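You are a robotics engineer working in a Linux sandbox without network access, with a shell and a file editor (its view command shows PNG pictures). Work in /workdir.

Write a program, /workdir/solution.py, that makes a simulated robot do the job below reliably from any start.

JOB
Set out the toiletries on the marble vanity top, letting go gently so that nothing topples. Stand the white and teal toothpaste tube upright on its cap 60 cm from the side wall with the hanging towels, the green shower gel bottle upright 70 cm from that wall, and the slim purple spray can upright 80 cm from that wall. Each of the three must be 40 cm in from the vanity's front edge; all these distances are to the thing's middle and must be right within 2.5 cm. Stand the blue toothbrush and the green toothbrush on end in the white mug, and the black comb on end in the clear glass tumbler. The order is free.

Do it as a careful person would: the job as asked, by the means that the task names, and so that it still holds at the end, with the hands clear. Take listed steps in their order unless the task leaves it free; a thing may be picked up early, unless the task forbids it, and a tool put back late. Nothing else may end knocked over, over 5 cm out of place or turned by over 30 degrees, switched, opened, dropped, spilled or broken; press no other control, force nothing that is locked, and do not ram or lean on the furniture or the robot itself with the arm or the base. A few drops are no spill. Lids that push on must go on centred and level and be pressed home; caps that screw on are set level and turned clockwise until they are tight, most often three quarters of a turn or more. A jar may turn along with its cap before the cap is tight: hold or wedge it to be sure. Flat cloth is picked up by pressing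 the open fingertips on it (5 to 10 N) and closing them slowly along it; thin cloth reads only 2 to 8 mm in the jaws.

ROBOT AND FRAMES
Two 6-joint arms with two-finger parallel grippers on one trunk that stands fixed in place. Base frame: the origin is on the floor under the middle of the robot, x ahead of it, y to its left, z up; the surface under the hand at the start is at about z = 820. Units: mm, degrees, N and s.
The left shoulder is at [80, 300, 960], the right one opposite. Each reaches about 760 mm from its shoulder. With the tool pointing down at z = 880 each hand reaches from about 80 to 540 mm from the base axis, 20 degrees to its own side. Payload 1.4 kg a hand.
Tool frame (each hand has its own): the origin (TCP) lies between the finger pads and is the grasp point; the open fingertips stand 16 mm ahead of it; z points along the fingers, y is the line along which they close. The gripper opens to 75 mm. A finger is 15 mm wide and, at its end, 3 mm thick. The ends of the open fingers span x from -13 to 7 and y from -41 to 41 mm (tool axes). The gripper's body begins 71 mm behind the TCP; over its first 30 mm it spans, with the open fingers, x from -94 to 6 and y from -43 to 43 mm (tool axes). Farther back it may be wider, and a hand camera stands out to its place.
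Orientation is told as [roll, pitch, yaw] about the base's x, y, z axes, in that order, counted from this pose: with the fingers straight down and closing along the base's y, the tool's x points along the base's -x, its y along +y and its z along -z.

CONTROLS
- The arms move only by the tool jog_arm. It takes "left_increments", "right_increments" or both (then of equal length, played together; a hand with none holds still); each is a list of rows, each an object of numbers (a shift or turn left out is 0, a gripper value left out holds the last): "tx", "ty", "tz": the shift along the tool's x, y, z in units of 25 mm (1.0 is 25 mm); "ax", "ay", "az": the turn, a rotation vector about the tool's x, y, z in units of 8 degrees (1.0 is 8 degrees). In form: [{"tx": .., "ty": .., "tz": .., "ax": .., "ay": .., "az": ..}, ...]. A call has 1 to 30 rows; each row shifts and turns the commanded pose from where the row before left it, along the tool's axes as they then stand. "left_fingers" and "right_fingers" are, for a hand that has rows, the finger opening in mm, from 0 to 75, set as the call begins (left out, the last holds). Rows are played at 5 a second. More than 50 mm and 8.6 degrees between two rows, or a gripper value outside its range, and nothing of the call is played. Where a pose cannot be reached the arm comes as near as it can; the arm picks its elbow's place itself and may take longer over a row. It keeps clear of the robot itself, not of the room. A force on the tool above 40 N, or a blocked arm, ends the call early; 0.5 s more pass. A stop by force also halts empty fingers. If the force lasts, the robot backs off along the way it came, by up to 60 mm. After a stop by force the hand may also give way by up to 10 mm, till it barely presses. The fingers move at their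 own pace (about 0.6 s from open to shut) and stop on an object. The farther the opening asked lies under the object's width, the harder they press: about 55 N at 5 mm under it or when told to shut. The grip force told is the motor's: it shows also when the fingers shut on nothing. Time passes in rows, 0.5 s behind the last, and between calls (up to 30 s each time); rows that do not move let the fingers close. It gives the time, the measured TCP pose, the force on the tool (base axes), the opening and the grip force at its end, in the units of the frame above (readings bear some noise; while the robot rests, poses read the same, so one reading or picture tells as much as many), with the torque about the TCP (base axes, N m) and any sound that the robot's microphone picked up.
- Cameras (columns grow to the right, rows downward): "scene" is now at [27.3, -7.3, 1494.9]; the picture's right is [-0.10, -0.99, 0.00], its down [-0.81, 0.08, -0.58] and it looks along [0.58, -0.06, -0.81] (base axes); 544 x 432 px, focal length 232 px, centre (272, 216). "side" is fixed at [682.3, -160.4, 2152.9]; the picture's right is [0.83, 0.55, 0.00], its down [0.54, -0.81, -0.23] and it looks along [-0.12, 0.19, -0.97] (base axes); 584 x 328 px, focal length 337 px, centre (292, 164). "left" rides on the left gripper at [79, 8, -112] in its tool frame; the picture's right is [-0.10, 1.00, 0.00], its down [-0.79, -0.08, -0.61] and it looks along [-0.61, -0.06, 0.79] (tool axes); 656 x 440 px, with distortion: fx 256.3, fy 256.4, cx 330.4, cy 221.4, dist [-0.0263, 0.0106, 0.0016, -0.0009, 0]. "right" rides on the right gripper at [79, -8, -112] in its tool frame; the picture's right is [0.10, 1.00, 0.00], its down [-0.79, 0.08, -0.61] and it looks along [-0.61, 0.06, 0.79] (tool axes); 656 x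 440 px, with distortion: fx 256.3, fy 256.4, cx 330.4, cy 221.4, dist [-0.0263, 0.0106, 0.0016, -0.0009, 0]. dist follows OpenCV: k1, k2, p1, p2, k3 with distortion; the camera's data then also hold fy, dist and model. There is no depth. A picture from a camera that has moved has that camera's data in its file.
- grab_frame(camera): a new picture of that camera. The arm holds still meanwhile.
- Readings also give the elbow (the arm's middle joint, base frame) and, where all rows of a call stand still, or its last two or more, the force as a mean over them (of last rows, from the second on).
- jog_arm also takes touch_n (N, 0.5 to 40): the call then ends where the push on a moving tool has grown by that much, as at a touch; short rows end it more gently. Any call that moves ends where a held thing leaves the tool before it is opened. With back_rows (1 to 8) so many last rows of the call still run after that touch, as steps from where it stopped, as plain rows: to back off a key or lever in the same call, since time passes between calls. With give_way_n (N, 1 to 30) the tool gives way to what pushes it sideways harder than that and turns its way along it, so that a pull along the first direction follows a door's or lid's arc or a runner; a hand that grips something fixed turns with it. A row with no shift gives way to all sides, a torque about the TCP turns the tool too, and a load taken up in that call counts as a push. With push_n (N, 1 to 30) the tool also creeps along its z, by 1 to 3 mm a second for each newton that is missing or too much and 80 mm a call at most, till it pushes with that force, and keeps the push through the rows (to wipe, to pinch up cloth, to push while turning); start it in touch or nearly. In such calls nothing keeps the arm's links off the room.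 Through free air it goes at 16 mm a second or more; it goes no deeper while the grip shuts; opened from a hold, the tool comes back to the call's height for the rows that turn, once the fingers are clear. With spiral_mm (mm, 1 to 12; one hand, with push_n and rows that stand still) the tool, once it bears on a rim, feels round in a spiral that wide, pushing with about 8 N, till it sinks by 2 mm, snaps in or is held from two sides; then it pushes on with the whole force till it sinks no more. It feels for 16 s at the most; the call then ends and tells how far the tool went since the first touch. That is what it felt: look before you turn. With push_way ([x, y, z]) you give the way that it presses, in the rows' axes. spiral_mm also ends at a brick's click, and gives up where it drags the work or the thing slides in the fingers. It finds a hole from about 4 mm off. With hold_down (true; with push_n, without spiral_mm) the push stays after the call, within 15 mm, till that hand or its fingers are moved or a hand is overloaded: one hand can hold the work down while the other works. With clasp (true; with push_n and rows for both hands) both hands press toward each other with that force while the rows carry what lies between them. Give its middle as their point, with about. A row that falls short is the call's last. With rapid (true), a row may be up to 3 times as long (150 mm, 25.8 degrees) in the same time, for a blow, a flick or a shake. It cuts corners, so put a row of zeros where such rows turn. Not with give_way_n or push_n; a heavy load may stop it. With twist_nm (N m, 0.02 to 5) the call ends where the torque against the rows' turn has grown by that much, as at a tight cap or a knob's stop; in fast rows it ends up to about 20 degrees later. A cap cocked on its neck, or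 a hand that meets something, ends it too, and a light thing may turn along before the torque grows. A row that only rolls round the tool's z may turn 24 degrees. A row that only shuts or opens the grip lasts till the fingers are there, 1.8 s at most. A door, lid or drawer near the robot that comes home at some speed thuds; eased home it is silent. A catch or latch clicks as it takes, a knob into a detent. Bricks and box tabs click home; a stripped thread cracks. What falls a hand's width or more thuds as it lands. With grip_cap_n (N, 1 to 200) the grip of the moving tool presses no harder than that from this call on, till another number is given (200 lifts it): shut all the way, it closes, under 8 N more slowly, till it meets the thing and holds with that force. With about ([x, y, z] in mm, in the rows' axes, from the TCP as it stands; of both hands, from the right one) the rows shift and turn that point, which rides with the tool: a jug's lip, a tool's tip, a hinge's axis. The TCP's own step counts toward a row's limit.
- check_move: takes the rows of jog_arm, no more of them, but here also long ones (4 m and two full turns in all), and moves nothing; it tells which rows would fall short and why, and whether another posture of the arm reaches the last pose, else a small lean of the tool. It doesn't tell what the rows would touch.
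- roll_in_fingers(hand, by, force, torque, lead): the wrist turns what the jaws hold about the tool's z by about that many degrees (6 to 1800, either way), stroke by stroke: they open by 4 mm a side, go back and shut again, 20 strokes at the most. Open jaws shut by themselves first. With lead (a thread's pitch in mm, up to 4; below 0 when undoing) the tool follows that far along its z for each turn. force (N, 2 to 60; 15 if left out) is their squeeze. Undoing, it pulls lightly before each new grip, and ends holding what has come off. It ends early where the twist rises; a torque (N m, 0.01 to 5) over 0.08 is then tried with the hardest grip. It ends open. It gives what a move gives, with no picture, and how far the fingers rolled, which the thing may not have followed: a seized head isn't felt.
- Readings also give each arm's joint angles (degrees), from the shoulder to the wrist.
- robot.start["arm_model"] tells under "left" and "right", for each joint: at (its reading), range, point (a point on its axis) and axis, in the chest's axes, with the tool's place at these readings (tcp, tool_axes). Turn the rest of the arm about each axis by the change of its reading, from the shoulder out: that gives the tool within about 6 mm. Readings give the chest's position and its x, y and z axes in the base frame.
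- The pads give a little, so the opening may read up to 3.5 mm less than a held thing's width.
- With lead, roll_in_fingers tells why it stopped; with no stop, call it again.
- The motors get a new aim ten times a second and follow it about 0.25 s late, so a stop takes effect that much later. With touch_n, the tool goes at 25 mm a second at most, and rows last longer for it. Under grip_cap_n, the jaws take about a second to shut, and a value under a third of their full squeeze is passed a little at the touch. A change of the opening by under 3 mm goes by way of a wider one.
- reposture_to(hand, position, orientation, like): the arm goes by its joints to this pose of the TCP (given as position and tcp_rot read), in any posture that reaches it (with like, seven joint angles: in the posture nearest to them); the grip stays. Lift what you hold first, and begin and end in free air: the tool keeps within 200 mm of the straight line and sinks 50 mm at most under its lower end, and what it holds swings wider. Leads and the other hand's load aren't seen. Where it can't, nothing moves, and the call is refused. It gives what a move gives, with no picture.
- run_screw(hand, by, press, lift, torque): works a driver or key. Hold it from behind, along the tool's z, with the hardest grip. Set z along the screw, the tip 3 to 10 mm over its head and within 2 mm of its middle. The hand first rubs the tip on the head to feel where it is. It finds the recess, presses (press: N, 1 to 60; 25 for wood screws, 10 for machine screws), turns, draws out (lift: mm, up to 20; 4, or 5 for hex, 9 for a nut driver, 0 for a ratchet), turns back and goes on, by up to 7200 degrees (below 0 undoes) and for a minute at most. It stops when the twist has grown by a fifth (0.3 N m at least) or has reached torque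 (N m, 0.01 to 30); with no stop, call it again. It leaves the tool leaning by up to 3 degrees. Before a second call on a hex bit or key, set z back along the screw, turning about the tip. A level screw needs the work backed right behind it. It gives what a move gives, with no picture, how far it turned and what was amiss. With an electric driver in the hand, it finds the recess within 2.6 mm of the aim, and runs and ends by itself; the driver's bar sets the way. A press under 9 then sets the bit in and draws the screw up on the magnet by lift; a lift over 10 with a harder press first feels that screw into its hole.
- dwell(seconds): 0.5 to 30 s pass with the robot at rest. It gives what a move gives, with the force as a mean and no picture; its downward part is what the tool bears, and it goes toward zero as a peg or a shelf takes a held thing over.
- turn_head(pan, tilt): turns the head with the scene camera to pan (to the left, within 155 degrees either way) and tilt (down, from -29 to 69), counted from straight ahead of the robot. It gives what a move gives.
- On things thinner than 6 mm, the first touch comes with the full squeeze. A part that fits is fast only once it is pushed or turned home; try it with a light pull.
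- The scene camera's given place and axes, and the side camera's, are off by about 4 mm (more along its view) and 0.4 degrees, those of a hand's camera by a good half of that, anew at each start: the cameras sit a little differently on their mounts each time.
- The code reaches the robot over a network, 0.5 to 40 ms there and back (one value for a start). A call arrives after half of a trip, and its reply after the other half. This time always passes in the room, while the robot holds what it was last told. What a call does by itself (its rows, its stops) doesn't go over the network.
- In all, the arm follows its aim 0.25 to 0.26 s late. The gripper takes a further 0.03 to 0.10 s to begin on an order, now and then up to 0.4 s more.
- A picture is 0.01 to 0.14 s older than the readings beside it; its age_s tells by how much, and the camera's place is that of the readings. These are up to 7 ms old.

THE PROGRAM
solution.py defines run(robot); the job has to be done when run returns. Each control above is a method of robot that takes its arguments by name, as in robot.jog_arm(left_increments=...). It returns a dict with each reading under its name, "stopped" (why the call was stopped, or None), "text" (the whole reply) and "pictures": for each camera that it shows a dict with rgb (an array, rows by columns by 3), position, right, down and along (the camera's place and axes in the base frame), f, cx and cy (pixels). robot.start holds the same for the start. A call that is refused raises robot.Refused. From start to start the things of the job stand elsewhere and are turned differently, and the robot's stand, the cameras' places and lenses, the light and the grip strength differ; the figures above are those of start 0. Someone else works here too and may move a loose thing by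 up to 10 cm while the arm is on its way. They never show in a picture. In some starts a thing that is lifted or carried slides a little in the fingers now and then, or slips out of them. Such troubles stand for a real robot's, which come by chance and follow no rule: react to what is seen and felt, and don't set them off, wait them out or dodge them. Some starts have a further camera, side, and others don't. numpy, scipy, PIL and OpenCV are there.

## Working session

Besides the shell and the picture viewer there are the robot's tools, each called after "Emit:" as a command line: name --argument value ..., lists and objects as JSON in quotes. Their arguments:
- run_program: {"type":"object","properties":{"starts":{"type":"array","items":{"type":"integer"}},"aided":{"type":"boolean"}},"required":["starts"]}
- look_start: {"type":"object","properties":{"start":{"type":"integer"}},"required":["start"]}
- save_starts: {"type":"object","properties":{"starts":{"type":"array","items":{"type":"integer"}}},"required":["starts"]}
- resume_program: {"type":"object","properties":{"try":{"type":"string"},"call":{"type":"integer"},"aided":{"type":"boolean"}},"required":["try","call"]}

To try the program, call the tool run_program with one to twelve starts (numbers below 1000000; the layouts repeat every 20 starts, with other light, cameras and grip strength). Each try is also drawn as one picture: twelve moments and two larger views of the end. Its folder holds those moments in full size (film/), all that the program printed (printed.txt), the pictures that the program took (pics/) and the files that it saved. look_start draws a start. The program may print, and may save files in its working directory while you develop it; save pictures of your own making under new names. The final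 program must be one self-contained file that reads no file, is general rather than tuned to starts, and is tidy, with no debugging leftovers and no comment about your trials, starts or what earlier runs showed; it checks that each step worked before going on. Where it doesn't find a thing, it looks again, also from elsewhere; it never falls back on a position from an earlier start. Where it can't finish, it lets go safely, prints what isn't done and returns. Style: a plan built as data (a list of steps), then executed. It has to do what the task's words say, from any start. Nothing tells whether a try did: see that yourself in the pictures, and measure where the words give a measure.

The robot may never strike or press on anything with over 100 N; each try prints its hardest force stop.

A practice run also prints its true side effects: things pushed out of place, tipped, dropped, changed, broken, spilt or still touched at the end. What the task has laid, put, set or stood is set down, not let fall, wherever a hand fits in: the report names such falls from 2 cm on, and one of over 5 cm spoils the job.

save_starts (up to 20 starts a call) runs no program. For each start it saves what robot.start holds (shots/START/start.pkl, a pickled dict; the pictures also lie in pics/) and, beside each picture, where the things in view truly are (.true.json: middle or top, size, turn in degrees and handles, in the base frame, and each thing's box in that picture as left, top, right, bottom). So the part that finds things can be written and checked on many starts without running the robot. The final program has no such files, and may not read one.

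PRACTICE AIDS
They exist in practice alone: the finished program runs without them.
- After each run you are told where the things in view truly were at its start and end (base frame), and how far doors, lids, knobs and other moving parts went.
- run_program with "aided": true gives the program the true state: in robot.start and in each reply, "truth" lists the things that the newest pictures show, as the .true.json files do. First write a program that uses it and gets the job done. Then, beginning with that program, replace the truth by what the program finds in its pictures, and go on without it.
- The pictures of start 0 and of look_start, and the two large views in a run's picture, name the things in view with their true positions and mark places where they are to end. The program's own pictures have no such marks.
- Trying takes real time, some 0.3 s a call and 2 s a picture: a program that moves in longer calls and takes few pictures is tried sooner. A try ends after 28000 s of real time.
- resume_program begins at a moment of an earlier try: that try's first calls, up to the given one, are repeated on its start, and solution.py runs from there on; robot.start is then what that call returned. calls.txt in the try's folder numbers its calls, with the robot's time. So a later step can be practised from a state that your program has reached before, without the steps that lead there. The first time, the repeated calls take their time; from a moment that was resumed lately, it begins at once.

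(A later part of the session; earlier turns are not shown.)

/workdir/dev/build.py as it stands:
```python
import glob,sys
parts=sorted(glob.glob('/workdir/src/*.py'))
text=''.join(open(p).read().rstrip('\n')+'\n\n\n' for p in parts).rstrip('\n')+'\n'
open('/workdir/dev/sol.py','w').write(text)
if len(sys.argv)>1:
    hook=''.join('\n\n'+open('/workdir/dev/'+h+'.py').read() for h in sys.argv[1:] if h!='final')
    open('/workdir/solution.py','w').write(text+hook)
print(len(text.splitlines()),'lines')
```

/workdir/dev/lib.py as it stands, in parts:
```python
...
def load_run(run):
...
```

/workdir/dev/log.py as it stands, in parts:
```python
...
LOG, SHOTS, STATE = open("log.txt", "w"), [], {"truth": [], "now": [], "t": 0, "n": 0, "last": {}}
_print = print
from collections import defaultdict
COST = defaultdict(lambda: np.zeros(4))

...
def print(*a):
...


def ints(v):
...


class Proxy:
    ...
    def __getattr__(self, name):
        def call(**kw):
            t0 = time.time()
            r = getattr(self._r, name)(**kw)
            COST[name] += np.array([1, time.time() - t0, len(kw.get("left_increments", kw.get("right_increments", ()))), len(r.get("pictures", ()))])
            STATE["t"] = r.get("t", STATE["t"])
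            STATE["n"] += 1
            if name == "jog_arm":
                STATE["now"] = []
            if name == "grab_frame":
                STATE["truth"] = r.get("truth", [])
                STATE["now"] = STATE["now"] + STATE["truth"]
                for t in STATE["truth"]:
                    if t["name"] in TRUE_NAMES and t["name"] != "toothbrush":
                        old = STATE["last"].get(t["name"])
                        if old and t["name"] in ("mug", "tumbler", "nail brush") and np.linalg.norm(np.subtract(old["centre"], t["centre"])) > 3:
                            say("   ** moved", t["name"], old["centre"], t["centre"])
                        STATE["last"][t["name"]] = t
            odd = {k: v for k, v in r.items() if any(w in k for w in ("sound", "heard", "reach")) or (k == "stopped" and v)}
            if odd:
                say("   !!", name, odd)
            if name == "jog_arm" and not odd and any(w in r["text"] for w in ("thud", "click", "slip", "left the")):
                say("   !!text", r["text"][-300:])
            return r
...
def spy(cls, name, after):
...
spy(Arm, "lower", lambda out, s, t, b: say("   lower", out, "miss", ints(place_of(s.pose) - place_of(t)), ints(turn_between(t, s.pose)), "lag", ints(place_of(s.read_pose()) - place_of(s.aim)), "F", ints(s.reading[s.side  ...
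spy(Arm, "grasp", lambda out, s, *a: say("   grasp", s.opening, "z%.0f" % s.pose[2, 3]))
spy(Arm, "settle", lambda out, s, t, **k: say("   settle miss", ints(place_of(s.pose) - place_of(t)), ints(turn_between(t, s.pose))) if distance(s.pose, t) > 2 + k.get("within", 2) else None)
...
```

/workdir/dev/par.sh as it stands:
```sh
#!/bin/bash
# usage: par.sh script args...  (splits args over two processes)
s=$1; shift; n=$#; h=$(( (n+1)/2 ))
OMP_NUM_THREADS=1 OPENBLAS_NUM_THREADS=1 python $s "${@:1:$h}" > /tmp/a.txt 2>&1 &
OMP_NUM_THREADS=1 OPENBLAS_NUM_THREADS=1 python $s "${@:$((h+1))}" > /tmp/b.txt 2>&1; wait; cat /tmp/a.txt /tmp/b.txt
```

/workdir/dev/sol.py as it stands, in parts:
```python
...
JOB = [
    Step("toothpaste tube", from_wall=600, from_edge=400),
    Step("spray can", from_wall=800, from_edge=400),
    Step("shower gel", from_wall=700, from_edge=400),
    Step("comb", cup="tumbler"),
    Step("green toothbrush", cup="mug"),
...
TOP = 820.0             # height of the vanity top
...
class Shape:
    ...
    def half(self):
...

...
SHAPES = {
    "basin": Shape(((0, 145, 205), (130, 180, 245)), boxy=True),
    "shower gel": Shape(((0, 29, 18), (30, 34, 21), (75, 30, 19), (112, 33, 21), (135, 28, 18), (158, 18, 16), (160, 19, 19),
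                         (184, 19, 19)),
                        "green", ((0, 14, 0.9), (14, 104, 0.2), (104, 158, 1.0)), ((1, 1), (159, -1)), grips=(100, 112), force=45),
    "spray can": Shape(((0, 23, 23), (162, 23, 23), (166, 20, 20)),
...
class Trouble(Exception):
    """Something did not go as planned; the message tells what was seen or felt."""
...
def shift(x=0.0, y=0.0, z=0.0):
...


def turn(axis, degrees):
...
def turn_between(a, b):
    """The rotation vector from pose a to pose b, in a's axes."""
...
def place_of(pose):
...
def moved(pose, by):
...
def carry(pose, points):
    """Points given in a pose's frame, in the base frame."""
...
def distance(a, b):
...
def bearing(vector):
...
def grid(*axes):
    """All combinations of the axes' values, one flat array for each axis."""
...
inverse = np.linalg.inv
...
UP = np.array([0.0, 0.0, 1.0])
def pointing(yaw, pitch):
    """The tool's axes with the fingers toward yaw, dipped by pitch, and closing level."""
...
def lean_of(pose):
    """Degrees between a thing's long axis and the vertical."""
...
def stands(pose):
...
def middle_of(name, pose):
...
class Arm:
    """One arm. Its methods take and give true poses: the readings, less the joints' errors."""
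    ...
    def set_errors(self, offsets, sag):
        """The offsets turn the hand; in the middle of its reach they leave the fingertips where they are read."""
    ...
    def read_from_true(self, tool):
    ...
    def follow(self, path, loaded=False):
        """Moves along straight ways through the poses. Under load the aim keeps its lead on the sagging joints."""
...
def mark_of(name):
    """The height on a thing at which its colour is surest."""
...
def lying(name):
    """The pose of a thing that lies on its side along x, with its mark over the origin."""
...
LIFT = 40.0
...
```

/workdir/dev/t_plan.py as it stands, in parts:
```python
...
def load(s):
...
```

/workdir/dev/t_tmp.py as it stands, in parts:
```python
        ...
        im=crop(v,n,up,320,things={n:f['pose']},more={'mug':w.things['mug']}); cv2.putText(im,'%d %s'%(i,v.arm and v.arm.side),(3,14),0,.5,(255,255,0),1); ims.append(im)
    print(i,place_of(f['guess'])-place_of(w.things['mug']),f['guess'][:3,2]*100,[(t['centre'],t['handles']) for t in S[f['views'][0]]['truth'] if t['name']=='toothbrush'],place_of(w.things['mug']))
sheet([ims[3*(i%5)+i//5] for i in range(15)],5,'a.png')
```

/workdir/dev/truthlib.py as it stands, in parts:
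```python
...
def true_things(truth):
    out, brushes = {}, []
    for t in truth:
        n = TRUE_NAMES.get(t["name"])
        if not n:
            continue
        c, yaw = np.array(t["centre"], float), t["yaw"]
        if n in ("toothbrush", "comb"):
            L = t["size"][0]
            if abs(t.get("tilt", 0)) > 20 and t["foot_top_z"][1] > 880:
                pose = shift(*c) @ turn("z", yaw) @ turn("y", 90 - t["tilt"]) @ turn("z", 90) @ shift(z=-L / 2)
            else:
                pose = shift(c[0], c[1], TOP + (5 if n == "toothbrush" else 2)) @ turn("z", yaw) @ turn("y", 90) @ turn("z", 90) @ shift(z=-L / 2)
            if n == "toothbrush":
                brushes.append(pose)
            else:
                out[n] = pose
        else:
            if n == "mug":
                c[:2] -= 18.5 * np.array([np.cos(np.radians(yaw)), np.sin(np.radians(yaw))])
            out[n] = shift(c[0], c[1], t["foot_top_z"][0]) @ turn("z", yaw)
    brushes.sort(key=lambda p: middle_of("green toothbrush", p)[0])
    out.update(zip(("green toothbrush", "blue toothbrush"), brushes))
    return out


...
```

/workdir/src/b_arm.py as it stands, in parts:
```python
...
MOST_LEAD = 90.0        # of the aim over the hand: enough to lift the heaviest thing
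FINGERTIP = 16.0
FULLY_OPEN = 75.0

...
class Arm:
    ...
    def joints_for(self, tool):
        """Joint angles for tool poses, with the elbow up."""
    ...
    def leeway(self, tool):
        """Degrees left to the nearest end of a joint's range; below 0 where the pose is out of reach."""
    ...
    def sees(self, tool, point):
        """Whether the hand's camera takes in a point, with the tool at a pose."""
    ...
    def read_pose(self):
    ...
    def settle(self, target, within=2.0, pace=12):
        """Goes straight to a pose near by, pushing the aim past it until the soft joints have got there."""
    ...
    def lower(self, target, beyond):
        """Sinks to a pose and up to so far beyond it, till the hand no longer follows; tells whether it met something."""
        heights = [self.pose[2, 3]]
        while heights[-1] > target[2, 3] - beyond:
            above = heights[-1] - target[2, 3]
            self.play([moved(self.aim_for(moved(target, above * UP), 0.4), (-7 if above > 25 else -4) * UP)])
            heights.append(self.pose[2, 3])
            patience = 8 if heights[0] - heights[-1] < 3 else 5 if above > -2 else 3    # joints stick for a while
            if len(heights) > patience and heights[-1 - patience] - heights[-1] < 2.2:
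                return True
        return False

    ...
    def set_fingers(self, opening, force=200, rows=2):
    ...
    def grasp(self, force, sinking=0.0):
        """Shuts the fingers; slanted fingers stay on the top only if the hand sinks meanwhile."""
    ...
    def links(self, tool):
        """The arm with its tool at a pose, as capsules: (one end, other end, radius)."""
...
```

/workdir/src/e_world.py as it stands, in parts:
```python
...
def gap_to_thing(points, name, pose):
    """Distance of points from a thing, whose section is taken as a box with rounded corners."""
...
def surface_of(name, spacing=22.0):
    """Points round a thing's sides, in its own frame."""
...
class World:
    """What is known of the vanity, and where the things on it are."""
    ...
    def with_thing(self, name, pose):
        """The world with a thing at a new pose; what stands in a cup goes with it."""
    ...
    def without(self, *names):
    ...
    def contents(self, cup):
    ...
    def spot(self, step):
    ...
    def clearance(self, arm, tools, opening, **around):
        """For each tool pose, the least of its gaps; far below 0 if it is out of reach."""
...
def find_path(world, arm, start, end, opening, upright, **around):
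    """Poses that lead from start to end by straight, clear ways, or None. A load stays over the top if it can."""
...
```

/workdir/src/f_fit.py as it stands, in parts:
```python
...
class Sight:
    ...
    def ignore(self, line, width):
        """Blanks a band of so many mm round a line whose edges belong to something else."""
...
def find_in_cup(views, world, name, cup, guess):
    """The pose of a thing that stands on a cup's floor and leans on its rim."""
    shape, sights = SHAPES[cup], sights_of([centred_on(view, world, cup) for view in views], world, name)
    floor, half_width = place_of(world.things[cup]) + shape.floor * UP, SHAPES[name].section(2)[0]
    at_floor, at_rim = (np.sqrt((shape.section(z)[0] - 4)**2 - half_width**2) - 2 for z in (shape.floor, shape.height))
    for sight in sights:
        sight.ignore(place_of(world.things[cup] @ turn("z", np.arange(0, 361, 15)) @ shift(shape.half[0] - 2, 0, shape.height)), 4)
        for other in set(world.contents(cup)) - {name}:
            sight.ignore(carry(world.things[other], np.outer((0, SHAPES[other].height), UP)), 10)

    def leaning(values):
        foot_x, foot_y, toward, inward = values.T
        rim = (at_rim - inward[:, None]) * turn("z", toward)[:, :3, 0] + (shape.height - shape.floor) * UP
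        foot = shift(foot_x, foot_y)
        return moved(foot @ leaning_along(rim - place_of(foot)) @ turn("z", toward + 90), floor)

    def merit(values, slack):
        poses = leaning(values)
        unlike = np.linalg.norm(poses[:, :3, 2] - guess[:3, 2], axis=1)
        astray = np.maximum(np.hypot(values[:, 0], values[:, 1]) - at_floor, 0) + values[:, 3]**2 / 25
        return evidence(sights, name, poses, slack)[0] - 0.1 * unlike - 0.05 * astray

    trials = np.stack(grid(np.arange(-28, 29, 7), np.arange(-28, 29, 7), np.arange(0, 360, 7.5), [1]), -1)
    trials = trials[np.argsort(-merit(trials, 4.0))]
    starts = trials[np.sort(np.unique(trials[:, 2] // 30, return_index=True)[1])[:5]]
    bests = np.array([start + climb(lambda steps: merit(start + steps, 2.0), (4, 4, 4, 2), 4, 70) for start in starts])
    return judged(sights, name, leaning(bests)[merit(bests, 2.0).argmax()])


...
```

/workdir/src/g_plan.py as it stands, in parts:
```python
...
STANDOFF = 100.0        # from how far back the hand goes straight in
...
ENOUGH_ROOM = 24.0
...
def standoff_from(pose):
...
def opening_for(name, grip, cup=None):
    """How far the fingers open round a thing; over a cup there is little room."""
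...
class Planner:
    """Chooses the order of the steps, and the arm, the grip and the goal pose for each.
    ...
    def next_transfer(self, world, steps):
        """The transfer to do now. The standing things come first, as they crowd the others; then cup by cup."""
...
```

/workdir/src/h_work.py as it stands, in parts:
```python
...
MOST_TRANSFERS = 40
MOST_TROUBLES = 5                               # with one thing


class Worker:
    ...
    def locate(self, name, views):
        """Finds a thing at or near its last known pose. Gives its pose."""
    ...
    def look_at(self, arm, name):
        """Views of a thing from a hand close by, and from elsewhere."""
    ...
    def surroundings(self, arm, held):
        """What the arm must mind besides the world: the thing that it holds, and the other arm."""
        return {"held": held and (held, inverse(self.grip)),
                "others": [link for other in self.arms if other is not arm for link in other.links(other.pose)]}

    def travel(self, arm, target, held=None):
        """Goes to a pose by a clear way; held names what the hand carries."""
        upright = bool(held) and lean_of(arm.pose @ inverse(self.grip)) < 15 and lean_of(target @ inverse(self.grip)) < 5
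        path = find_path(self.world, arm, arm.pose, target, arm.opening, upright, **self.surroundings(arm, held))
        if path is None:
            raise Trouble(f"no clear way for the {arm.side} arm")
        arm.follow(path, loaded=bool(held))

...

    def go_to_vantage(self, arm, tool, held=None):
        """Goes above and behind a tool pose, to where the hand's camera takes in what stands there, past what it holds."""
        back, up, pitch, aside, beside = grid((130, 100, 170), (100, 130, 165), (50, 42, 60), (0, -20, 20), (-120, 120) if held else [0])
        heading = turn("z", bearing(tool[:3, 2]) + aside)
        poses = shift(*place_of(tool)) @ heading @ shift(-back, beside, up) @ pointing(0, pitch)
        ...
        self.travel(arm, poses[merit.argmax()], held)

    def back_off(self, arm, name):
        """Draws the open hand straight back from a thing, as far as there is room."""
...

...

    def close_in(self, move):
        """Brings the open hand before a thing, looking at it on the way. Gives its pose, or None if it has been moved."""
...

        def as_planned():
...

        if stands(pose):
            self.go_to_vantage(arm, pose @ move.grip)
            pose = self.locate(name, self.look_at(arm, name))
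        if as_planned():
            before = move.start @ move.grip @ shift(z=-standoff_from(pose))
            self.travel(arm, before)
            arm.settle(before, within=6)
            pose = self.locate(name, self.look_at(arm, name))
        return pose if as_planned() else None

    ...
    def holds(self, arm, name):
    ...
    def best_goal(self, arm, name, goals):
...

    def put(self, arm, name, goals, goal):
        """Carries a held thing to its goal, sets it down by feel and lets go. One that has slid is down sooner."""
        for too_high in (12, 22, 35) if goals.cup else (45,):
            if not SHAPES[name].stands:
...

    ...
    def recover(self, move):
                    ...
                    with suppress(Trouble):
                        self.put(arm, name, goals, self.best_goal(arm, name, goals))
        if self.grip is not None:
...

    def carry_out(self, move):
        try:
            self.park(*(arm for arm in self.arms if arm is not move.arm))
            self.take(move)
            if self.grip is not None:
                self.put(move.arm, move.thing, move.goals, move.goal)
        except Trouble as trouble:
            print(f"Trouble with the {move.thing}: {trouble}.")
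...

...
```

```bash
cd /workdir; python - <<'EOF'
p='src/h_work.py'; s=open(p).read()
def rep(a,b):
    global s
    assert s.count(a)==1,(s.count(a),a)
    s=s.replace(a,b)
rep('''MOST_TROUBLES = 5                               # with one thing
''','''MOST_TROUBLES = 6                               # with one thing
MOST_SLIDE = 30.0                               # of a thing between the fingers
FAR_VANTAGES = (130, 100, 170), (100, 130, 165)     # how far behind and above a grip the hand goes to look
NEAR_VANTAGES = (100, 125), (25, 45, 70)
''')
rep('''        """What the arm must mind besides the world: the thing that it holds, and the other arm."""
        return {"held": held and (held, inverse(self.grip)),
                "others": [link for other in self.arms if other is not arm for link in other.links(other.pose)]}
''','''        """What the arm must mind besides the world: the thing that it holds, which may have slid, and the other arm."""
        return {"held": held and np.vstack(carry(inverse(self.grip) @ shift(z=[0, -MOST_SLIDE]), surface_of(held))),
                "others": [link for other in self.arms if other is not arm for link in other.links(other.pose)]}
''')
rep('''find_path(self.world, arm, arm.pose, target, arm.opening, upright, **self.surroundings(arm, held))''',
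    '''find_path(self.world.without(held), arm, arm.pose, target, arm.opening, upright, **self.surroundings(arm, held))''')
a=s.index('    def go_to_vantage'); b=s.index('    def back_off')
s=s[:a]+'''    def go_to_vantage(self, arm, tool, held=None, vantages=FAR_VANTAGES):
        """Goes behind and above a tool pose, to where the hand's camera takes in what stands there, past what it holds."""
        back, up, pitch, aside, beside = grid(*vantages, (50, 42, 60), (0, -20, 20), (-120, 120) if held else [0])
        heading = turn("z", bearing(tool[:3, 2]) + aside)
        poses = shift(*place_of(tool)) @ heading @ shift(-back, beside, up) @ pointing(0, pitch)
        room = self.world.without(held).clearance(arm, poses, arm.opening, **self.surroundings(arm, held))
        room = np.minimum(room, 4 * arm.leeway(poses))
        merit = np.minimum(room, ENOUGH_ROOM) + 8 * arm.sees(poses, np.array([*place_of(tool)[:2], TOP - 25]))
        if room[merit.argmax()] > 5:
            self.travel(arm, poses[merit.argmax()], held)

'''+s[b:]
a=s.index('    def close_in'); b=s.index('        if stands(pose):\n            tool = moved(move.start')
s=s[:a]+'''    def find_as_planned(self, move):
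        """Looks at the thing that is to be taken, and gives its pose."""
        pose = self.locate(move.thing, self.look_at(move.arm, move.thing))
        tool, planned = pose @ move.grip, move.start @ move.grip
        if distance(tool, planned) > 18 or np.linalg.norm(turn_between(tool, planned)) > (25 if stands(pose) else 10):
            raise Trouble(f"the {move.thing} is no longer as it was seen")
        return pose

    def take(self, move):
        """Looks at a thing on the way to it, grasps it and lifts it."""
        arm, name, opening = move.arm, move.thing, opening_for(move.thing, move.grip)
        self.world = self.world.with_thing(name, move.start)
        arm.set_fingers(opening)
'''+s[b:]
rep('''        if stands(pose):
            tool = moved(move.start @ move.grip, place_of(pose) - place_of(move.start))
            arm.settle(tool @ shift(z=-60), within=3)
            arm.settle(tool)
            arm.grasp(SHAPES[name].force)
        else:
            tool = pose @ move.grip
''','''        if stands(move.start):
            for vantages in (FAR_VANTAGES, NEAR_VANTAGES):
                self.go_to_vantage(arm, move.start @ move.grip, vantages=vantages)
                pose = self.find_as_planned(move)
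            tool = moved(move.start @ move.grip, place_of(pose) - place_of(move.start))
            self.travel(arm, tool @ shift(z=-STANDOFF))
            for back, within in ((STANDOFF, 6), (60, 3), (0, 2)):
                arm.settle(tool @ shift(z=-back), within)
            arm.grasp(SHAPES[name].force)
        else:
            before = move.start @ move.grip @ shift(z=-standoff_from(move.start))
            self.travel(arm, before)
            arm.settle(before, within=6)
            pose = self.find_as_planned(move)
            tool = pose @ move.grip
''')
rep('''            self.take(move)
            if self.grip is not None:
                self.put(move.arm, move.thing, move.goals, move.goal)
''','''            self.take(move)
            self.put(move.arm, move.thing, move.goals, move.goal)
''')
open(p,'w').write(s)

p='src/b_arm.py'; s=open(p).read()
rep('''            if len(heights) > patience and heights[-1 - patience] - heights[-1] < 2.2:
                return True
''','''            stuck = len(heights) > patience and heights[-1 - patience] - heights[-1] < 2.2
            if stuck or self.read_pose()[2, 3] - self.aim[2, 3] > MOST_PRESS:
                return True
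''')
rep('''FINGERTIP = 16.0
''','''MOST_PRESS = 28.0       # of the aim under the hand: more than the joints' friction asks for
FINGERTIP = 16.0
''')
open(p,'w').write(s)

p='src/f_fit.py'; s=open(p).read()
rep('''        for other in set(world.contents(cup)) - {name}:
            sight.ignore(carry(world.things[other], np.outer((0, SHAPES[other].height), UP)), 10)
''','''        for other, pose in world.without(name).things.items():
            if not SHAPES[other].stands:
                sight.ignore(carry(pose, np.outer((0, SHAPES[other].height), UP)), 1.4 * SHAPES[other].half[0])
''')
open(p,'w').write(s)
EOF
python dev/build.py; cat > dev/t_cup2.py <<'EOF'
from lib import *
# for each in-cup fit: guess lean direction, true lean direction, refit
for run in sys.argv[1:]:
    S,arms,d=load_run(run); out=[]
    for i,f in enumerate(d['fits']):
        if f['kind']!='cup' or 'tooth' not in f['name'] or len(f['views'])>9: continue
        V=[S[k]['view'] for k in f['views']]; w=World(**f['world']); truth=[t for k in f['views'][::-1] for t in S[k]['truth']]
        n=f['name']; ts=[t for t in truth if t['name']=='toothbrush' and t['foot_top_z'][1]>900 and np.linalg.norm(np.subtract(t['centre'],place_of(w.things['mug']))[:2])<70]
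        ts=[t for t in ts if t['centre'][2]<940]
        dirs=sorted({(int(bearing(np.subtract(t['centre'],t['handles'][0]))),int(90-np.degrees(np.arcsin((t['centre'][2]-t['handles'][0][2])/np.linalg.norm(np.subtract(t['centre'],t['handles'][0])))))) for t in ts})
        r=find_in_cup(V,w,n,f['cup'],f['guess'])
        out.append('c%d %s v%d guess %d/%d fit %d/%d q%d true %s'%(i,n[:3],len(V),bearing(f['guess'][:3,2]),lean_of(f['guess']),bearing(r.pose[:3,2]),lean_of(r.pose),100*r.quality,dirs[:3]))
    print(run,'\n  '+'\n  '.join(out),flush=True)
EOF
cd dev; ./par.sh t_cup2.py 010_start50 010_start42 010_start57 009_start49 009_start55; ls ../runs
```

```text
1822 lines
010_start50 
  c22 gre v3 guess 142/14 fit 140/29 q41 true [(146, 41)]
  c26 gre v2 guess -53/34 fit 146/32 q40 true [(149, 41)]
  c31 gre v2 guess -50/31 fit 128/35 q39 true [(135, 42)]
  c36 gre v2 guess -42/34 fit 137/35 q44 true [(144, 42)]
  c39 gre v3 guess -44/35 fit 107/32 q35 true [(26, 27), (100, 33)]
  c40 blu v3 guess -46/7 fit 28/32 q77 true [(26, 27), (100, 33)]
  c42 gre v5 guess -105/35 fit 104/32 q31 true [(26, 27), (100, 33)]
  c43 blu v5 guess 28/32 fit 25/31 q58 true [(26, 27), (100, 33)]
010_start42 
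  c25 gre v3 guess -29/11 fit -26/12 q62 true [(-30, 8)]
  c29 gre v2 guess -26/12 fit -30/15 q86 true [(-30, 8)]
  c34 gre v2 guess -30/15 fit -41/30 q74 true [(-47, 30)]
  c37 gre v3 guess -41/30 fit -67/32 q54 true [(-83, 30), (45, 30)]
  c38 blu v3 guess 47/22 fit 34/34 q48 true [(-83, 30), (45, 30)]
  c54 gre v5 guess -67/32 fit -77/30 q42 true [(-83, 30), (45, 30)]
  c55 blu v5 guess 34/34 fit 36/34 q48 true [(-83, 30), (45, 30)]
010_start57 
  c29 gre v3 guess -98/12 fit -111/13 q61 true [(-119, 15)]
  c32 gre v5 guess -111/13 fit -137/16 q62 true [(-119, 15)]
  c42 gre v3 guess -110/16 fit -113/16 q59 true [(-119, 15)]
  c45 gre v3 guess -113/16 fit -128/23 q49 true [(-96, 30), (-75, 18)]
  c46 blu v3 guess -89/10 fit -66/27 q51 true [(-96, 30), (-75, 18)]
  c48 gre v5 guess -128/23 fit -123/26 q67 true [(-96, 30), (-75, 18)]
  c49 blu v5 guess -66/27 fit -85/17 q51 true [(-96, 30), (-75, 18)]
009_start49 
  c33 gre v2 guess -77/12 fit -54/21 q66 true [(-90, 12)]
  c37 gre v2 guess -58/20 fit -61/17 q67 true [(-90, 12)]
  c42 gre v2 guess -55/19 fit -78/32 q52 true [(-96, 28), (14, 30)]
  c43 blu v2 guess -9/21 fit 55/34 q50 true [(-96, 28), (14, 30)]
  c45 gre v5 guess -99/29 fit -87/33 q49 true [(-96, 28), (14, 30)]
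  c46 blu v5 guess 1/28 fit 4/33 q48 true [(-96, 28), (14, 30)]
009_start55 
  c29 gre v3 guess 58/13 fit 68/24 q47 true [(76, 27)]
  c32 gre v5 guess 137/34 fit 57/25 q34 true [(76, 27)]
  c35 gre v5 guess 147/31 fit 82/24 q39 true [(76, 27)]
  c42 gre v2 guess 90/22 fit 110/15 q51 true [(76, 27)]
  c45 gre v2 guess 105/13 fit 82/34 q57 true [(14, 6), (76, 41)]
  c46 blu v2 guess 26/11 fit 29/12 q79 true [(14, 6), (76, 41)]
  c48 gre v5 guess 81/32 fit 76/35 q34 true [(14, 6), (76, 41)]
  c49 blu v5 guess 30/15 fit 16/16 q62 true [(14, 6), (76, 41)]
002_start0
003_start0
003_start12
003_start4
004_start2
005_start0
006_start20
006_start23
007_start21
007_start25
007_start26
007_start27
007_start28
007_start31
007_start33
007_start34
008_start20
008_start41
009_start49
009_start55
010_start42
010_start50
010_start56
010_start57
```

```bash
cd /workdir; python - <<'EOF'
p='dev/log.py'; s=open(p).read()
s=s.replace('''            if name == "jog_arm":
                STATE["now"] = []
''','''            if name == "jog_arm":
                STATE["now"] = []
                side = "left" if "left_increments" in kw else "right"
                _print("#%d %s rows %d read %s rot %s q %s F %s gap %.1f" % (STATE["n"], side[0], len(kw[side + "_increments"]), ints(r[side + "_position"]), ints(r[side + "_tcp_rot"]),
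                       ints(r[side + "_joint angles"]), ints(r[side + "_wrist_force"]), r[side + "_finger_gap"]), end=" ", file=JOGS)
''')
s=s.replace('_print = print\n','_print = print\nJOGS = open("jogs.txt", "w")\n')
s=s.replace('''spy(Arm, "grasp"''','''spy(Arm, "play", lambda out, s, *a, **k: _print("lag", ints(place_of(s.read_pose()) - place_of(s.aim)), "aimq", ints(s.joints_for(s.aim)), file=JOGS, flush=True))
spy(G, "find_path", lambda out, world, arm, start, end, *a, **k: _print("PATH", ints(place_of(start)), out and [ints(place_of(p)) + " %d/%d" % (bearing(p[:3, 2]), lean_of(p) - 90) for p in out], file=JOGS))
spy(Arm, "grasp"''')
open(p,'w').write(s)
EOF
cd dev; ./par.sh t_plan.py $(seq 0 19) | cut -c1-200; cd ..; sed -n 105,125p runs/010_start57/calls.txt | cut -c1-260; sed -n 9,16p runs/010_start57/log.txt | cut -c1-200
```

```text
0 t10  spr l 13/18 h101 p8; com r 19/32 h115 p90; gre l 18/13 h110 p82; *blu l 10/19 h47 p74; blu l 17/15 h112 p82;
1 t10  com r 18/31 h115 p90; gre l 18/14 h112 p82; blu l 17/11 h110 p79;
2 t7  com r 13/24 h113 p82; gre l 18/14 h113 p82; blu l 18/14 h110 p81;
3 t10  com r 19/32 h115 p90; gre l 20/14 h112 p90; blu l 18/17 h112 p82;
4 t14  com r 18/31 h115 p90; gre l 17/14 h113 p79; *blu l 18/30 h47 p86; blu l 18/13 h112 p86;
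5 t7  com r 12/23 h116 p82; gre l 18/11 h110 p82; blu l 16/14 h110 p81;
6 t9  com l 10/21 h115 p90; gre l 15/13 h113 p81; blu l 19/14 h110 p82;
7 t13  *com r 22/35 h78 p90; com r 14/25 h118 p74; gre l 16/15 h115 p74; blu l 6/8 h112 p78;
8 t10  com l 8/18 h118 p74; gre l 20/14 h112 p90; blu l 20/17 h112 p90;
9 t13  com r 18/31 h115 p90; gre l 20/14 h112 p90; blu l 13/14 h112 p78;
10 t10  com r 15/27 h113 p82; gre l 16/15 h115 p74; blu l 7/9 h110 p82;
11 t14  *too l 15/27 h99 p14; com r 19/31 h115 p90; gre l 20/15 h112 p90; blu l 8/13 h110 p76;
12 t12  com r 19/32 h115 p90; gre l 20/14 h112 p90; blu l 14/14 h110 p76;
13 t16  *com r 21/34 h43 p90; com r 14/25 h118 p74; gre l 19/14 h112 p90; blu l 15/15 h113 p79;
14 t15  *com r 22/34 h96 p90; com r 15/26 h118 p74; gre l 12/14 h116 p66; blu l 16/8 h108 p74;
15 t12  com r 19/32 h115 p90; gre l 18/14 h113 p82; *blu l 23/37 h85 p90; blu r 14/12 h110 p76;
16 t9  spr l 12/19 h101 p8; com l 19/32 h115 p90; gre l 17/14 h113 p82; blu l 19/14 h112 p90;
17 t11  com r 16/27 h118 p74; gre l 20/14 h112 p90; blu r 15/13 h110 p76;
18 t11  com r 19/32 h115 p90; gre l 20/14 h112 p90; blu l 19/16 h112 p86;
19 t9  com r 18/31 h115 p90; blu l 17/15 h110 p79; gre l 20/17 h112 p86;
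105 160.7 s turn_head
106 162.0 s dwell
107 162.1 s grab_frame
108 165.2 s jog_arm
109 165.9 s jog_arm
110 167.8 s jog_arm
111 168.6 s jog_arm
112 171.5 s jog_arm
113 173.7 s jog_arm
114 175.6 s jog_arm
115 176.3 s jog_arm
116 179.1 s jog_arm
117 181.0 s jog_arm
118 182.7 s jog_arm
119 184.5 s jog_arm
120 186.0 s jog_arm
121 187.5 s jog_arm
122 190.5 s jog_arm
123 192.1 s jog_arm
124 192.8 s jog_arm
125 193.5 s jog_arm
 143 #93    near[4] spray v3 err 2,-5,0 q77 s2.5 d2
 143 #93 MOVE shower gel left 17/29 647,389,919 -20/14 -> 702,248,919 -52/14 None
 154 #100    near[5] showe v2 err 0,-2,0 y-6 q70 s1.8 d3
 162 #107    near[6] showe v2 err 3,-4,0 y6 q86 s1.4 d3
 172 #112    grasp 43.6 z919
 188 #121 PRINT Trouble with the shower gel: the left hand stays 45 mm short of its aim.
 205 #140    lower True miss 2,0,0 0,-1,1 lag -1,1,5 F -5,-2,0
 217 #150    near[7] showe v2 err 0,-3,0 y8 q63 s1.8 d6
```

```bash
cd /workdir; python - <<'EOF'
import sys; sys.path.insert(0,'dev')
from lib import *
S,arms,d=load_run('010_start57'); a=d['arms'][0]; w=d['fits'][6]['world']
hook='''

def run(robot):
    np.set_printoptions(precision=0, suppress=True, linewidth=200)
    robot.start = dict(robot.start, pictures={"left": robot.grab_frame(camera="left")["pictures"]["left"]})
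    arm = Arm(robot, "left")
    arm.set_errors(np.array(%r), %r)
    old = arm.play
    def play(aims, **k):
        old(aims, **k)
        print(len(aims), "true", place_of(arm.pose), "lag", place_of(arm.read_pose()) - place_of(arm.aim), "q", np.array(arm.reading["left_joint angles"]), "aimq", arm.joints_for(arm.aim), "F", np.array(arm.reading["left_wrist_force"]))
    arm.play = play
    try:
        arm.settle(moved(arm.pose, LIFT * UP), within=6, pace=8)
        target = shift(702, 248, 959) @ pointing(-52, 14)
        print("target q", arm.joints_for(arm.read_from_true(target)), arm.leeway(target))
        arm.follow([target], loaded=True)
        arm.settle(target, within=2.5)
    except Trouble as t:
        print(t)
''' % (a['offsets'].tolist(), float(a['sag']))
open('solution.py','w').write(open('dev/sol.py').read()+hook)
print({k:(place_of(v).round(),round(bearing(v[:3,0]))) for k,v in w['things'].items()}, w['front'], w['left_wall'])
EOF
```

```text
{'basin': (array([ 719., -184.,  820.]), 0), 'shower gel': (array([641., 391., 820.]), -6), 'spray can': (array([704., 149., 820.]), 2), 'toothpaste tube': (array([491., 321., 820.]), 138), 'mug': (array([ 519., -124.,  820.]), 60), 'tumbler': (array([ 522., -338.,  820.]), 0), 'nail brush': (array([607., 492., 820.]), 106), 'comb': (array([ 330., -269.,  822.]), 161), 'green toothbrush': (array([353., 152., 825.]), -2), 'blue toothbrush': (array([450.,  -7., 825.]), -165)} 300.52956280216455 950.6947621527543
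```

Emit:
resume_program --try "010_start57" --call 112 --aided true

```text
start 57: the program ran to its end; ended at 181 s after 7 calls; force stops 0; side effects: shower gel is still touched; picture: runs/011_start57/film.png
truly, at the start (base frame, mm): shower gel bottle middle [641.0, 393.0, 908.0], turned 0.0 degrees; vanity top top [780.0, 480.0, 820.0], turned -90.0 degrees; hair spray can middle [509.0, 187.0, 897.0], turned -104.0 degrees; toothpaste tube middle [488.0, 323.0, 902.0], turned 134.0 degrees; toothbrush middle [425.0, 87.0, 828.0], turned 105.0 degrees; mug middle [524.0, -104.0, 868.0], turned 66.0 degrees; toothbrush middle [350.0, 60.0, 828.0], turned -90.0 degrees; comb middle [357.0, -183.0, 822.0], turned -109.0 degrees; tumbler middle [521.0, -337.0, 866.0], turned 141.0 degrees; right vanity drawer middle [416.0, -278.0, 732.0], slid to 0.0 (shut 0.0, open 300.0); middle vanity drawer middle [417.0, 260.0, 733.0], slid to 0.0 (shut 0.0, open 300.0); lid middle [509.0, 187.0, 964.0], turned -104.0 degrees; nail brush middle [600.0, 490.0, 837.0], turned -90.0 degrees; shower gel bottle flip lid middle [641.0, 393.0, 1000.0], turned to -0.0 degrees (shut 0.0, open 150.0)
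truly, at the end (base frame, mm): shower gel bottle middle [697.0, 258.0, 948.0], turned -36.0 degrees; vanity top top [780.0, 480.0, 820.0], turned -90.0 degrees; hair spray can middle [701.0, 152.0, 897.0], turned -102.0 degrees; toothpaste tube middle [488.0, 323.0, 902.0], turned 134.0 degrees; toothbrush middle [425.0, 87.0, 828.0], turned 105.0 degrees; mug middle [524.0, -104.0, 868.0], turned 66.0 degrees; toothbrush middle [350.0, 60.0, 828.0], turned -90.0 degrees; comb middle [357.0, -183.0, 822.0], turned -109.0 degrees; tumbler middle [521.0, -337.0, 866.0], turned 141.0 degrees; shower gel bottle flip lid middle [697.0, 258.0, 1040.0], turned to -0.0 degrees (shut 0.0, open 150.0); lid middle [701.0, 152.0, 964.0], turned -102.0 degrees; nail brush middle [600.0, 490.0, 837.0], turned -90.0 degrees; middle vanity drawer middle [417.0, 260.0, 733.0], slid to 0.0 (shut 0.0, open 300.0); right vanity drawer middle [416.0, -278.0, 732.0], slid to 0.0 (shut 0.0, open 300.0); microfibre cloth middle [900.0, 599.0, 827.0]
truly, parts that move: right vanity drawer slides from 0 (shut) to 300 (open) mm: 0 at the start, 0 to 0 on the way, 0 at the end; middle vanity drawer slides from 0 (shut) to 300 (open) mm: 0 at the start, 0 to 0 on the way, 0 at the end; shower gel bottle flip lid turns from 0 (shut) to 150 (open) degrees: -0 at the start, -0 to -0 on the way, -0 at the end; left vanity drawer slides from 0 (shut) to 220 (open) mm: 0 at the start, 0 to 0 on the way, 0 at the end; tap lever turns from 0 (shut) to 24 (open) degrees: -0 at the start, -0 to -0 on the way, -0 at the end; tap temperature collar turns from -45 (shut) to 45 (open) degrees: -0 at the start, -0 to -0 on the way, -0 at the end
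8 true [641. 387. 923.] lag [ -7.  -2. -37.] q [-18.  38.   0.  95. -20.  52. -11.] aimq [ 18.  35.  94. -22. -39.  11.] F [-2. -0. -5.]
7 true [648. 389. 951.] lag [ -7.  -2. -47.] q [-18.  36.   0.  93. -20.  52. -11.] aimq [ 18.  33.  93. -24. -39.  11.] F [ 5.  4. -5.]
4 true [651. 389. 963.] lag [ -4.  -1. -44.] q [-18.  35.   0.  93. -22.  51. -11.] aimq [ 18.  32.  93. -27. -40.  10.] F [ 3.  2. -4.]
target q [  8.  55.  56.   5. -58.  22.] 27.91549248672888
9 true [704. 252. 977.] lag [ -3.   2. -25.] q [ -8.  53.   0.  57.   2.  32. -21.] aimq [  8.  52.  56.  -0. -59.  22.] F [-12.  -2.  -4.]
4 true [703. 248. 965.] lag [ -2.   2. -19.] q [ -8.  55.   0.  55.   5.  32. -22.] aimq [  7.  54.  55.   3. -59.  23.] F [ 0.  0. -0.]
1 true [702. 247. 959.] lag [ -2.   1. -19.] q [ -8.  55.   0.  55.   5.  32. -22.] aimq [  7.  54.  56.   2. -59.  23.] F [-3. -0. -2.]
```

```bash
cd /workdir; cat > solution.py <<'EOF'
def run(robot):
    print({k: v for k, v in robot.start.items() if k.startswith("left") or k == "stopped"})
    print(robot.start["text"][:700])
EOF
```

```text
(no output)
```

Emit:
resume_program --try "010_start57" --call 119

```text
start 57: the program ran to its end; ended at 184 s after 0 calls; force stops 0; side effects: shower gel is still touched; picture: runs/012_start57/film.png
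truly, at the start (base frame, mm): shower gel bottle middle [641.0, 393.0, 908.0], turned 0.0 degrees; vanity top top [780.0, 480.0, 820.0], turned -90.0 degrees; hair spray can middle [509.0, 187.0, 897.0], turned -104.0 degrees; toothpaste tube middle [488.0, 323.0, 902.0], turned 134.0 degrees; toothbrush middle [425.0, 87.0, 828.0], turned 105.0 degrees; mug middle [524.0, -104.0, 868.0], turned 66.0 degrees; toothbrush middle [350.0, 60.0, 828.0], turned -90.0 degrees; comb middle [357.0, -183.0, 822.0], turned -109.0 degrees; tumbler middle [521.0, -337.0, 866.0], turned 141.0 degrees; right vanity drawer middle [416.0, -278.0, 732.0], slid to 0.0 (shut 0.0, open 300.0); middle vanity drawer middle [417.0, 260.0, 733.0], slid to 0.0 (shut 0.0, open 300.0); lid middle [509.0, 187.0, 964.0], turned -104.0 degrees; nail brush middle [600.0, 490.0, 837.0], turned -90.0 degrees; shower gel bottle flip lid middle [641.0, 393.0, 1000.0], turned to -0.0 degrees (shut 0.0, open 150.0)
truly, at the end (base frame, mm): shower gel bottle middle [683.0, 258.0, 919.0], turned -54.0 degrees; vanity top top [780.0, 480.0, 820.0], turned -90.0 degrees; hair spray can middle [701.0, 152.0, 897.0], turned -102.0 degrees; toothpaste tube middle [488.0, 323.0, 902.0], turned 134.0 degrees; toothbrush middle [425.0, 87.0, 828.0], turned 105.0 degrees; mug middle [524.0, -104.0, 868.0], turned 66.0 degrees; toothbrush middle [350.0, 60.0, 828.0], turned -90.0 degrees; comb middle [357.0, -183.0, 822.0], turned -109.0 degrees; tumbler middle [521.0, -337.0, 866.0], turned 141.0 degrees; shower gel bottle flip lid middle [691.0, 255.0, 1011.0], turned to -0.0 degrees (shut 0.0, open 150.0); lid middle [701.0, 152.0, 964.0], turned -102.0 degrees; nail brush middle [600.0, 490.0, 837.0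], turned -90.0 degrees; middle vanity drawer middle [417.0, 260.0, 733.0], slid to 0.0 (shut 0.0, open 300.0); right vanity drawer middle [416.0, -278.0, 732.0], slid to 0.0 (shut 0.0, open 300.0); microfibre cloth middle [900.0, 599.0, 827.0]
truly, parts that move: right vanity drawer slides from 0 (shut) to 300 (open) mm: 0 at the start, 0 to 0 on the way, 0 at the end; middle vanity drawer slides from 0 (shut) to 300 (open) mm: 0 at the start, 0 to 0 on the way, 0 at the end; shower gel bottle flip lid turns from 0 (shut) to 150 (open) degrees: -0 at the start, -0 to -0 on the way, -0 at the end; left vanity drawer slides from 0 (shut) to 220 (open) mm: 0 at the start, 0 to 0 on the way, 0 at the end
{'stopped': None, 'left_position': [686.8, 248.3, 939.5], 'left_tcp_rot': [-16.7, -75.0, -48.7], 'left_wrist_force': [0.9, 1.5, -2.0], 'left_ft_torque': [-0.08, 0.02, -0.03], 'left_finger_gap': 41.1, 'left_gripper_force': 45.0, 'left_joint angles': [-8.7, 73.0, 0.0, 22.2, 38.7, 20.9, -37.6], 'left_elbow': [328.4, 337.8, 1036.9], "left joints allow a turn about the tool's z of": [80.0, 0.0]}
t: 183.8
left_position: [686.8, 248.3, 939.5]
left_tcp_rot: [-16.7, -75.0, -48.7]
left_wrist_force: [0.9, 1.5, -2.0]
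left_ft_torque: [-0.08, 0.02, -0.03]
left_finger_gap: 41.1
left_gripper_force: 45.0
left_joint angles: [-8.7, 73.0, 0.0, 22.2, 38.7, 20.9, -37.6]
left_elbow: [328.4, 337.8, 1036.9]
right_position: [236.1, -345.8, 1072.3]
right_tcp_rot: [0.2, -32.6, -12.0]
right_wrist_force: [-0.4, -0.3, -0.6]
right_ft_torque: [0.01, -0.04, -0.01]
right_finger_gap: 75.0
right_gripper_force: 0.1
right_joint angles: [-15.8, -34.8, 0.0, 109.7, 72.7, 87.7, -3.2]
right_elbow: [-65.6, -264.5, 1178.1]
left joints allow a turn about the tool's z of: [80.0, 0.0]
chest position: [0.1, -0.1, 960.0]
chest
```

```bash
cd /workdir; python - <<'EOF'
p='src/h_work.py'; s=open(p).read()
def rep(a,b):
    global s
    assert s.count(a)==1,(s.count(a),a)
    s=s.replace(a,b)
rep('''    def put(self, arm, name, goals, goal):
        """Carries a held thing to its goal, sets it down by feel and lets go. One that has slid is down sooner."""
''','''    def put(self, arm, name, goals):
        """Carries a held thing to its goal, sets it down by feel and lets go. One that has slid is down sooner."""
        goal = self.best_goal(arm, name, goals)
''')
rep('''self.put(arm, name, goals, self.best_goal(arm, name, goals))''','''self.put(arm, name, goals)''')
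rep('''self.put(move.arm, move.thing, move.goals, move.goal)''','''self.put(move.arm, move.thing, move.goals)''')
open(p,'w').write(s)
EOF
python dev/build.py; cat dev/t_lie.py; cat > dev/t_lie.py <<'EOF'
from t_plan import *
# random lying bottles after the others have been placed: can they be stood up?
for s in map(int,sys.argv[1:]):
    r,w0=load(s); arms=[Arm(r,h) for h in ('left','right')]; rng=np.random.default_rng(s); line=''
    for st in JOB[:3]:
        w=w0
        for o in JOB[:3]:
            if o is not st and rng.random()<.5: w=w.with_thing(o.thing,shift(*w.spot(o)))
        n=st.thing
        for _ in range(50):
            p=shift(*(place_of(w0.things[n])*(1,1,0)+rng.normal(size=3)*(40,40,0)))@turn('z',rng.uniform(0,360))@lying(n)@shift(z=mark_of(n))
            pts=carry(p,surface_of(n))
            if min(gap_to_thing(pts,o,a).min() for o,a in w.without(n).things.items())>5 and pts[:,0].min()>w.front: break
        w=w.with_thing(n,p); t=time.time(); line+=' | %s %s h%d:'%(n[:3],middle_of(n,p)[:2].round().astype(int),bearing(p[:3,2]))
        for k in range(5):
            T=Planner(arms).next_transfer(w,[st]); b=T is None; T=T or Planner(arms,True).next_transfer(w,[st])
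            if T is None: line+=' STUCK'; break
            line+=' %s%s%s%d/%d'%('B'*b,T.arm.side[0],'S' if stands(T.goal) else 'L',T.ease,T.merit); w=w.with_thing(n,T.goal)
            if np.linalg.norm(place_of(T.goal)-w.spot(st))<1: break
        line+=' t%d'%(time.time()-t)
    print(s,line,flush=True)
EOF
cd dev; ./par.sh t_lie.py $(seq 0 9)
```

```text
1823 lines
from lib import *
S,arms,d=load_run('009_start55'); w=World(**d['world']); A=list(arms.values())
print({n:(place_of(p).round(),round(bearing(p[:3,2])),round(lean_of(p))) for n,p in w.things.items()})
for bold in (0,1):
    P=Planner(A,bold); n='shower gel'; g=goals_for(w,JOB[2])
    for arm in A:
        grips,pen=grips_on(n,w.things[n],True,12); room=P.room_to_take(w,arm,n,w.things[n],grips); print(arm.side,np.round(np.sort(room)[::-1][:8]),np.round(arm.leeway(w.things[n]@grips).max()))
0  | too [693 202] h-31: STUCK t1 | spr [739  60] h-6: STUCK t1 | sho [815 165] h-39: STUCK t0
1  | too [522 147] h152: BrS-3/2 lS19/14 t2 | spr [634 135] h53: STUCK t1 | sho [718 382] h68: STUCK t0
2  | too [481 347] h-119: lS5/14 t0 | spr [696 253] h67: STUCK t1 | sho [751 304] h-54: STUCK t0
3  | too [527 209] h155: STUCK t1 | spr [542 143] h105: lS3/10 t5 | sho [632 200] h-149: STUCK t1
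4  | too [441 243] h135: STUCK t1 | spr [581  93] h48: BlS-11/-11 t8 | sho [682 353] h80: STUCK t0
5  | too [469 540] h138: STUCK t27 | spr [616 468] h84: STUCK t4 | sho [633 398] h177: STUCK t0
6  | too [463 396] h-53: lS-1/0 t5 | spr [574 465] h74: BlS-16/-18 t8 | sho [743 491] h-48: STUCK t0
7  | too [446 314] h-61: STUCK t3 | spr [498 184] h-129: STUCK t2 | sho [654 482] h130: BlS2/10 t4
8  | too [481 452] h69: lS13/14 t0 | spr [481 333] h102: STUCK t2 | sho [422 396] h162: STUCK t0
9  | too [430 396] h-31: lS11/15 t0 | spr [492 339] h81: lS9/19 t0 | sho [602 429] h-117: STUCK t0
```

```bash
cd /workdir; python dev/build.py truthlib log
```

```text
1823 lines
```

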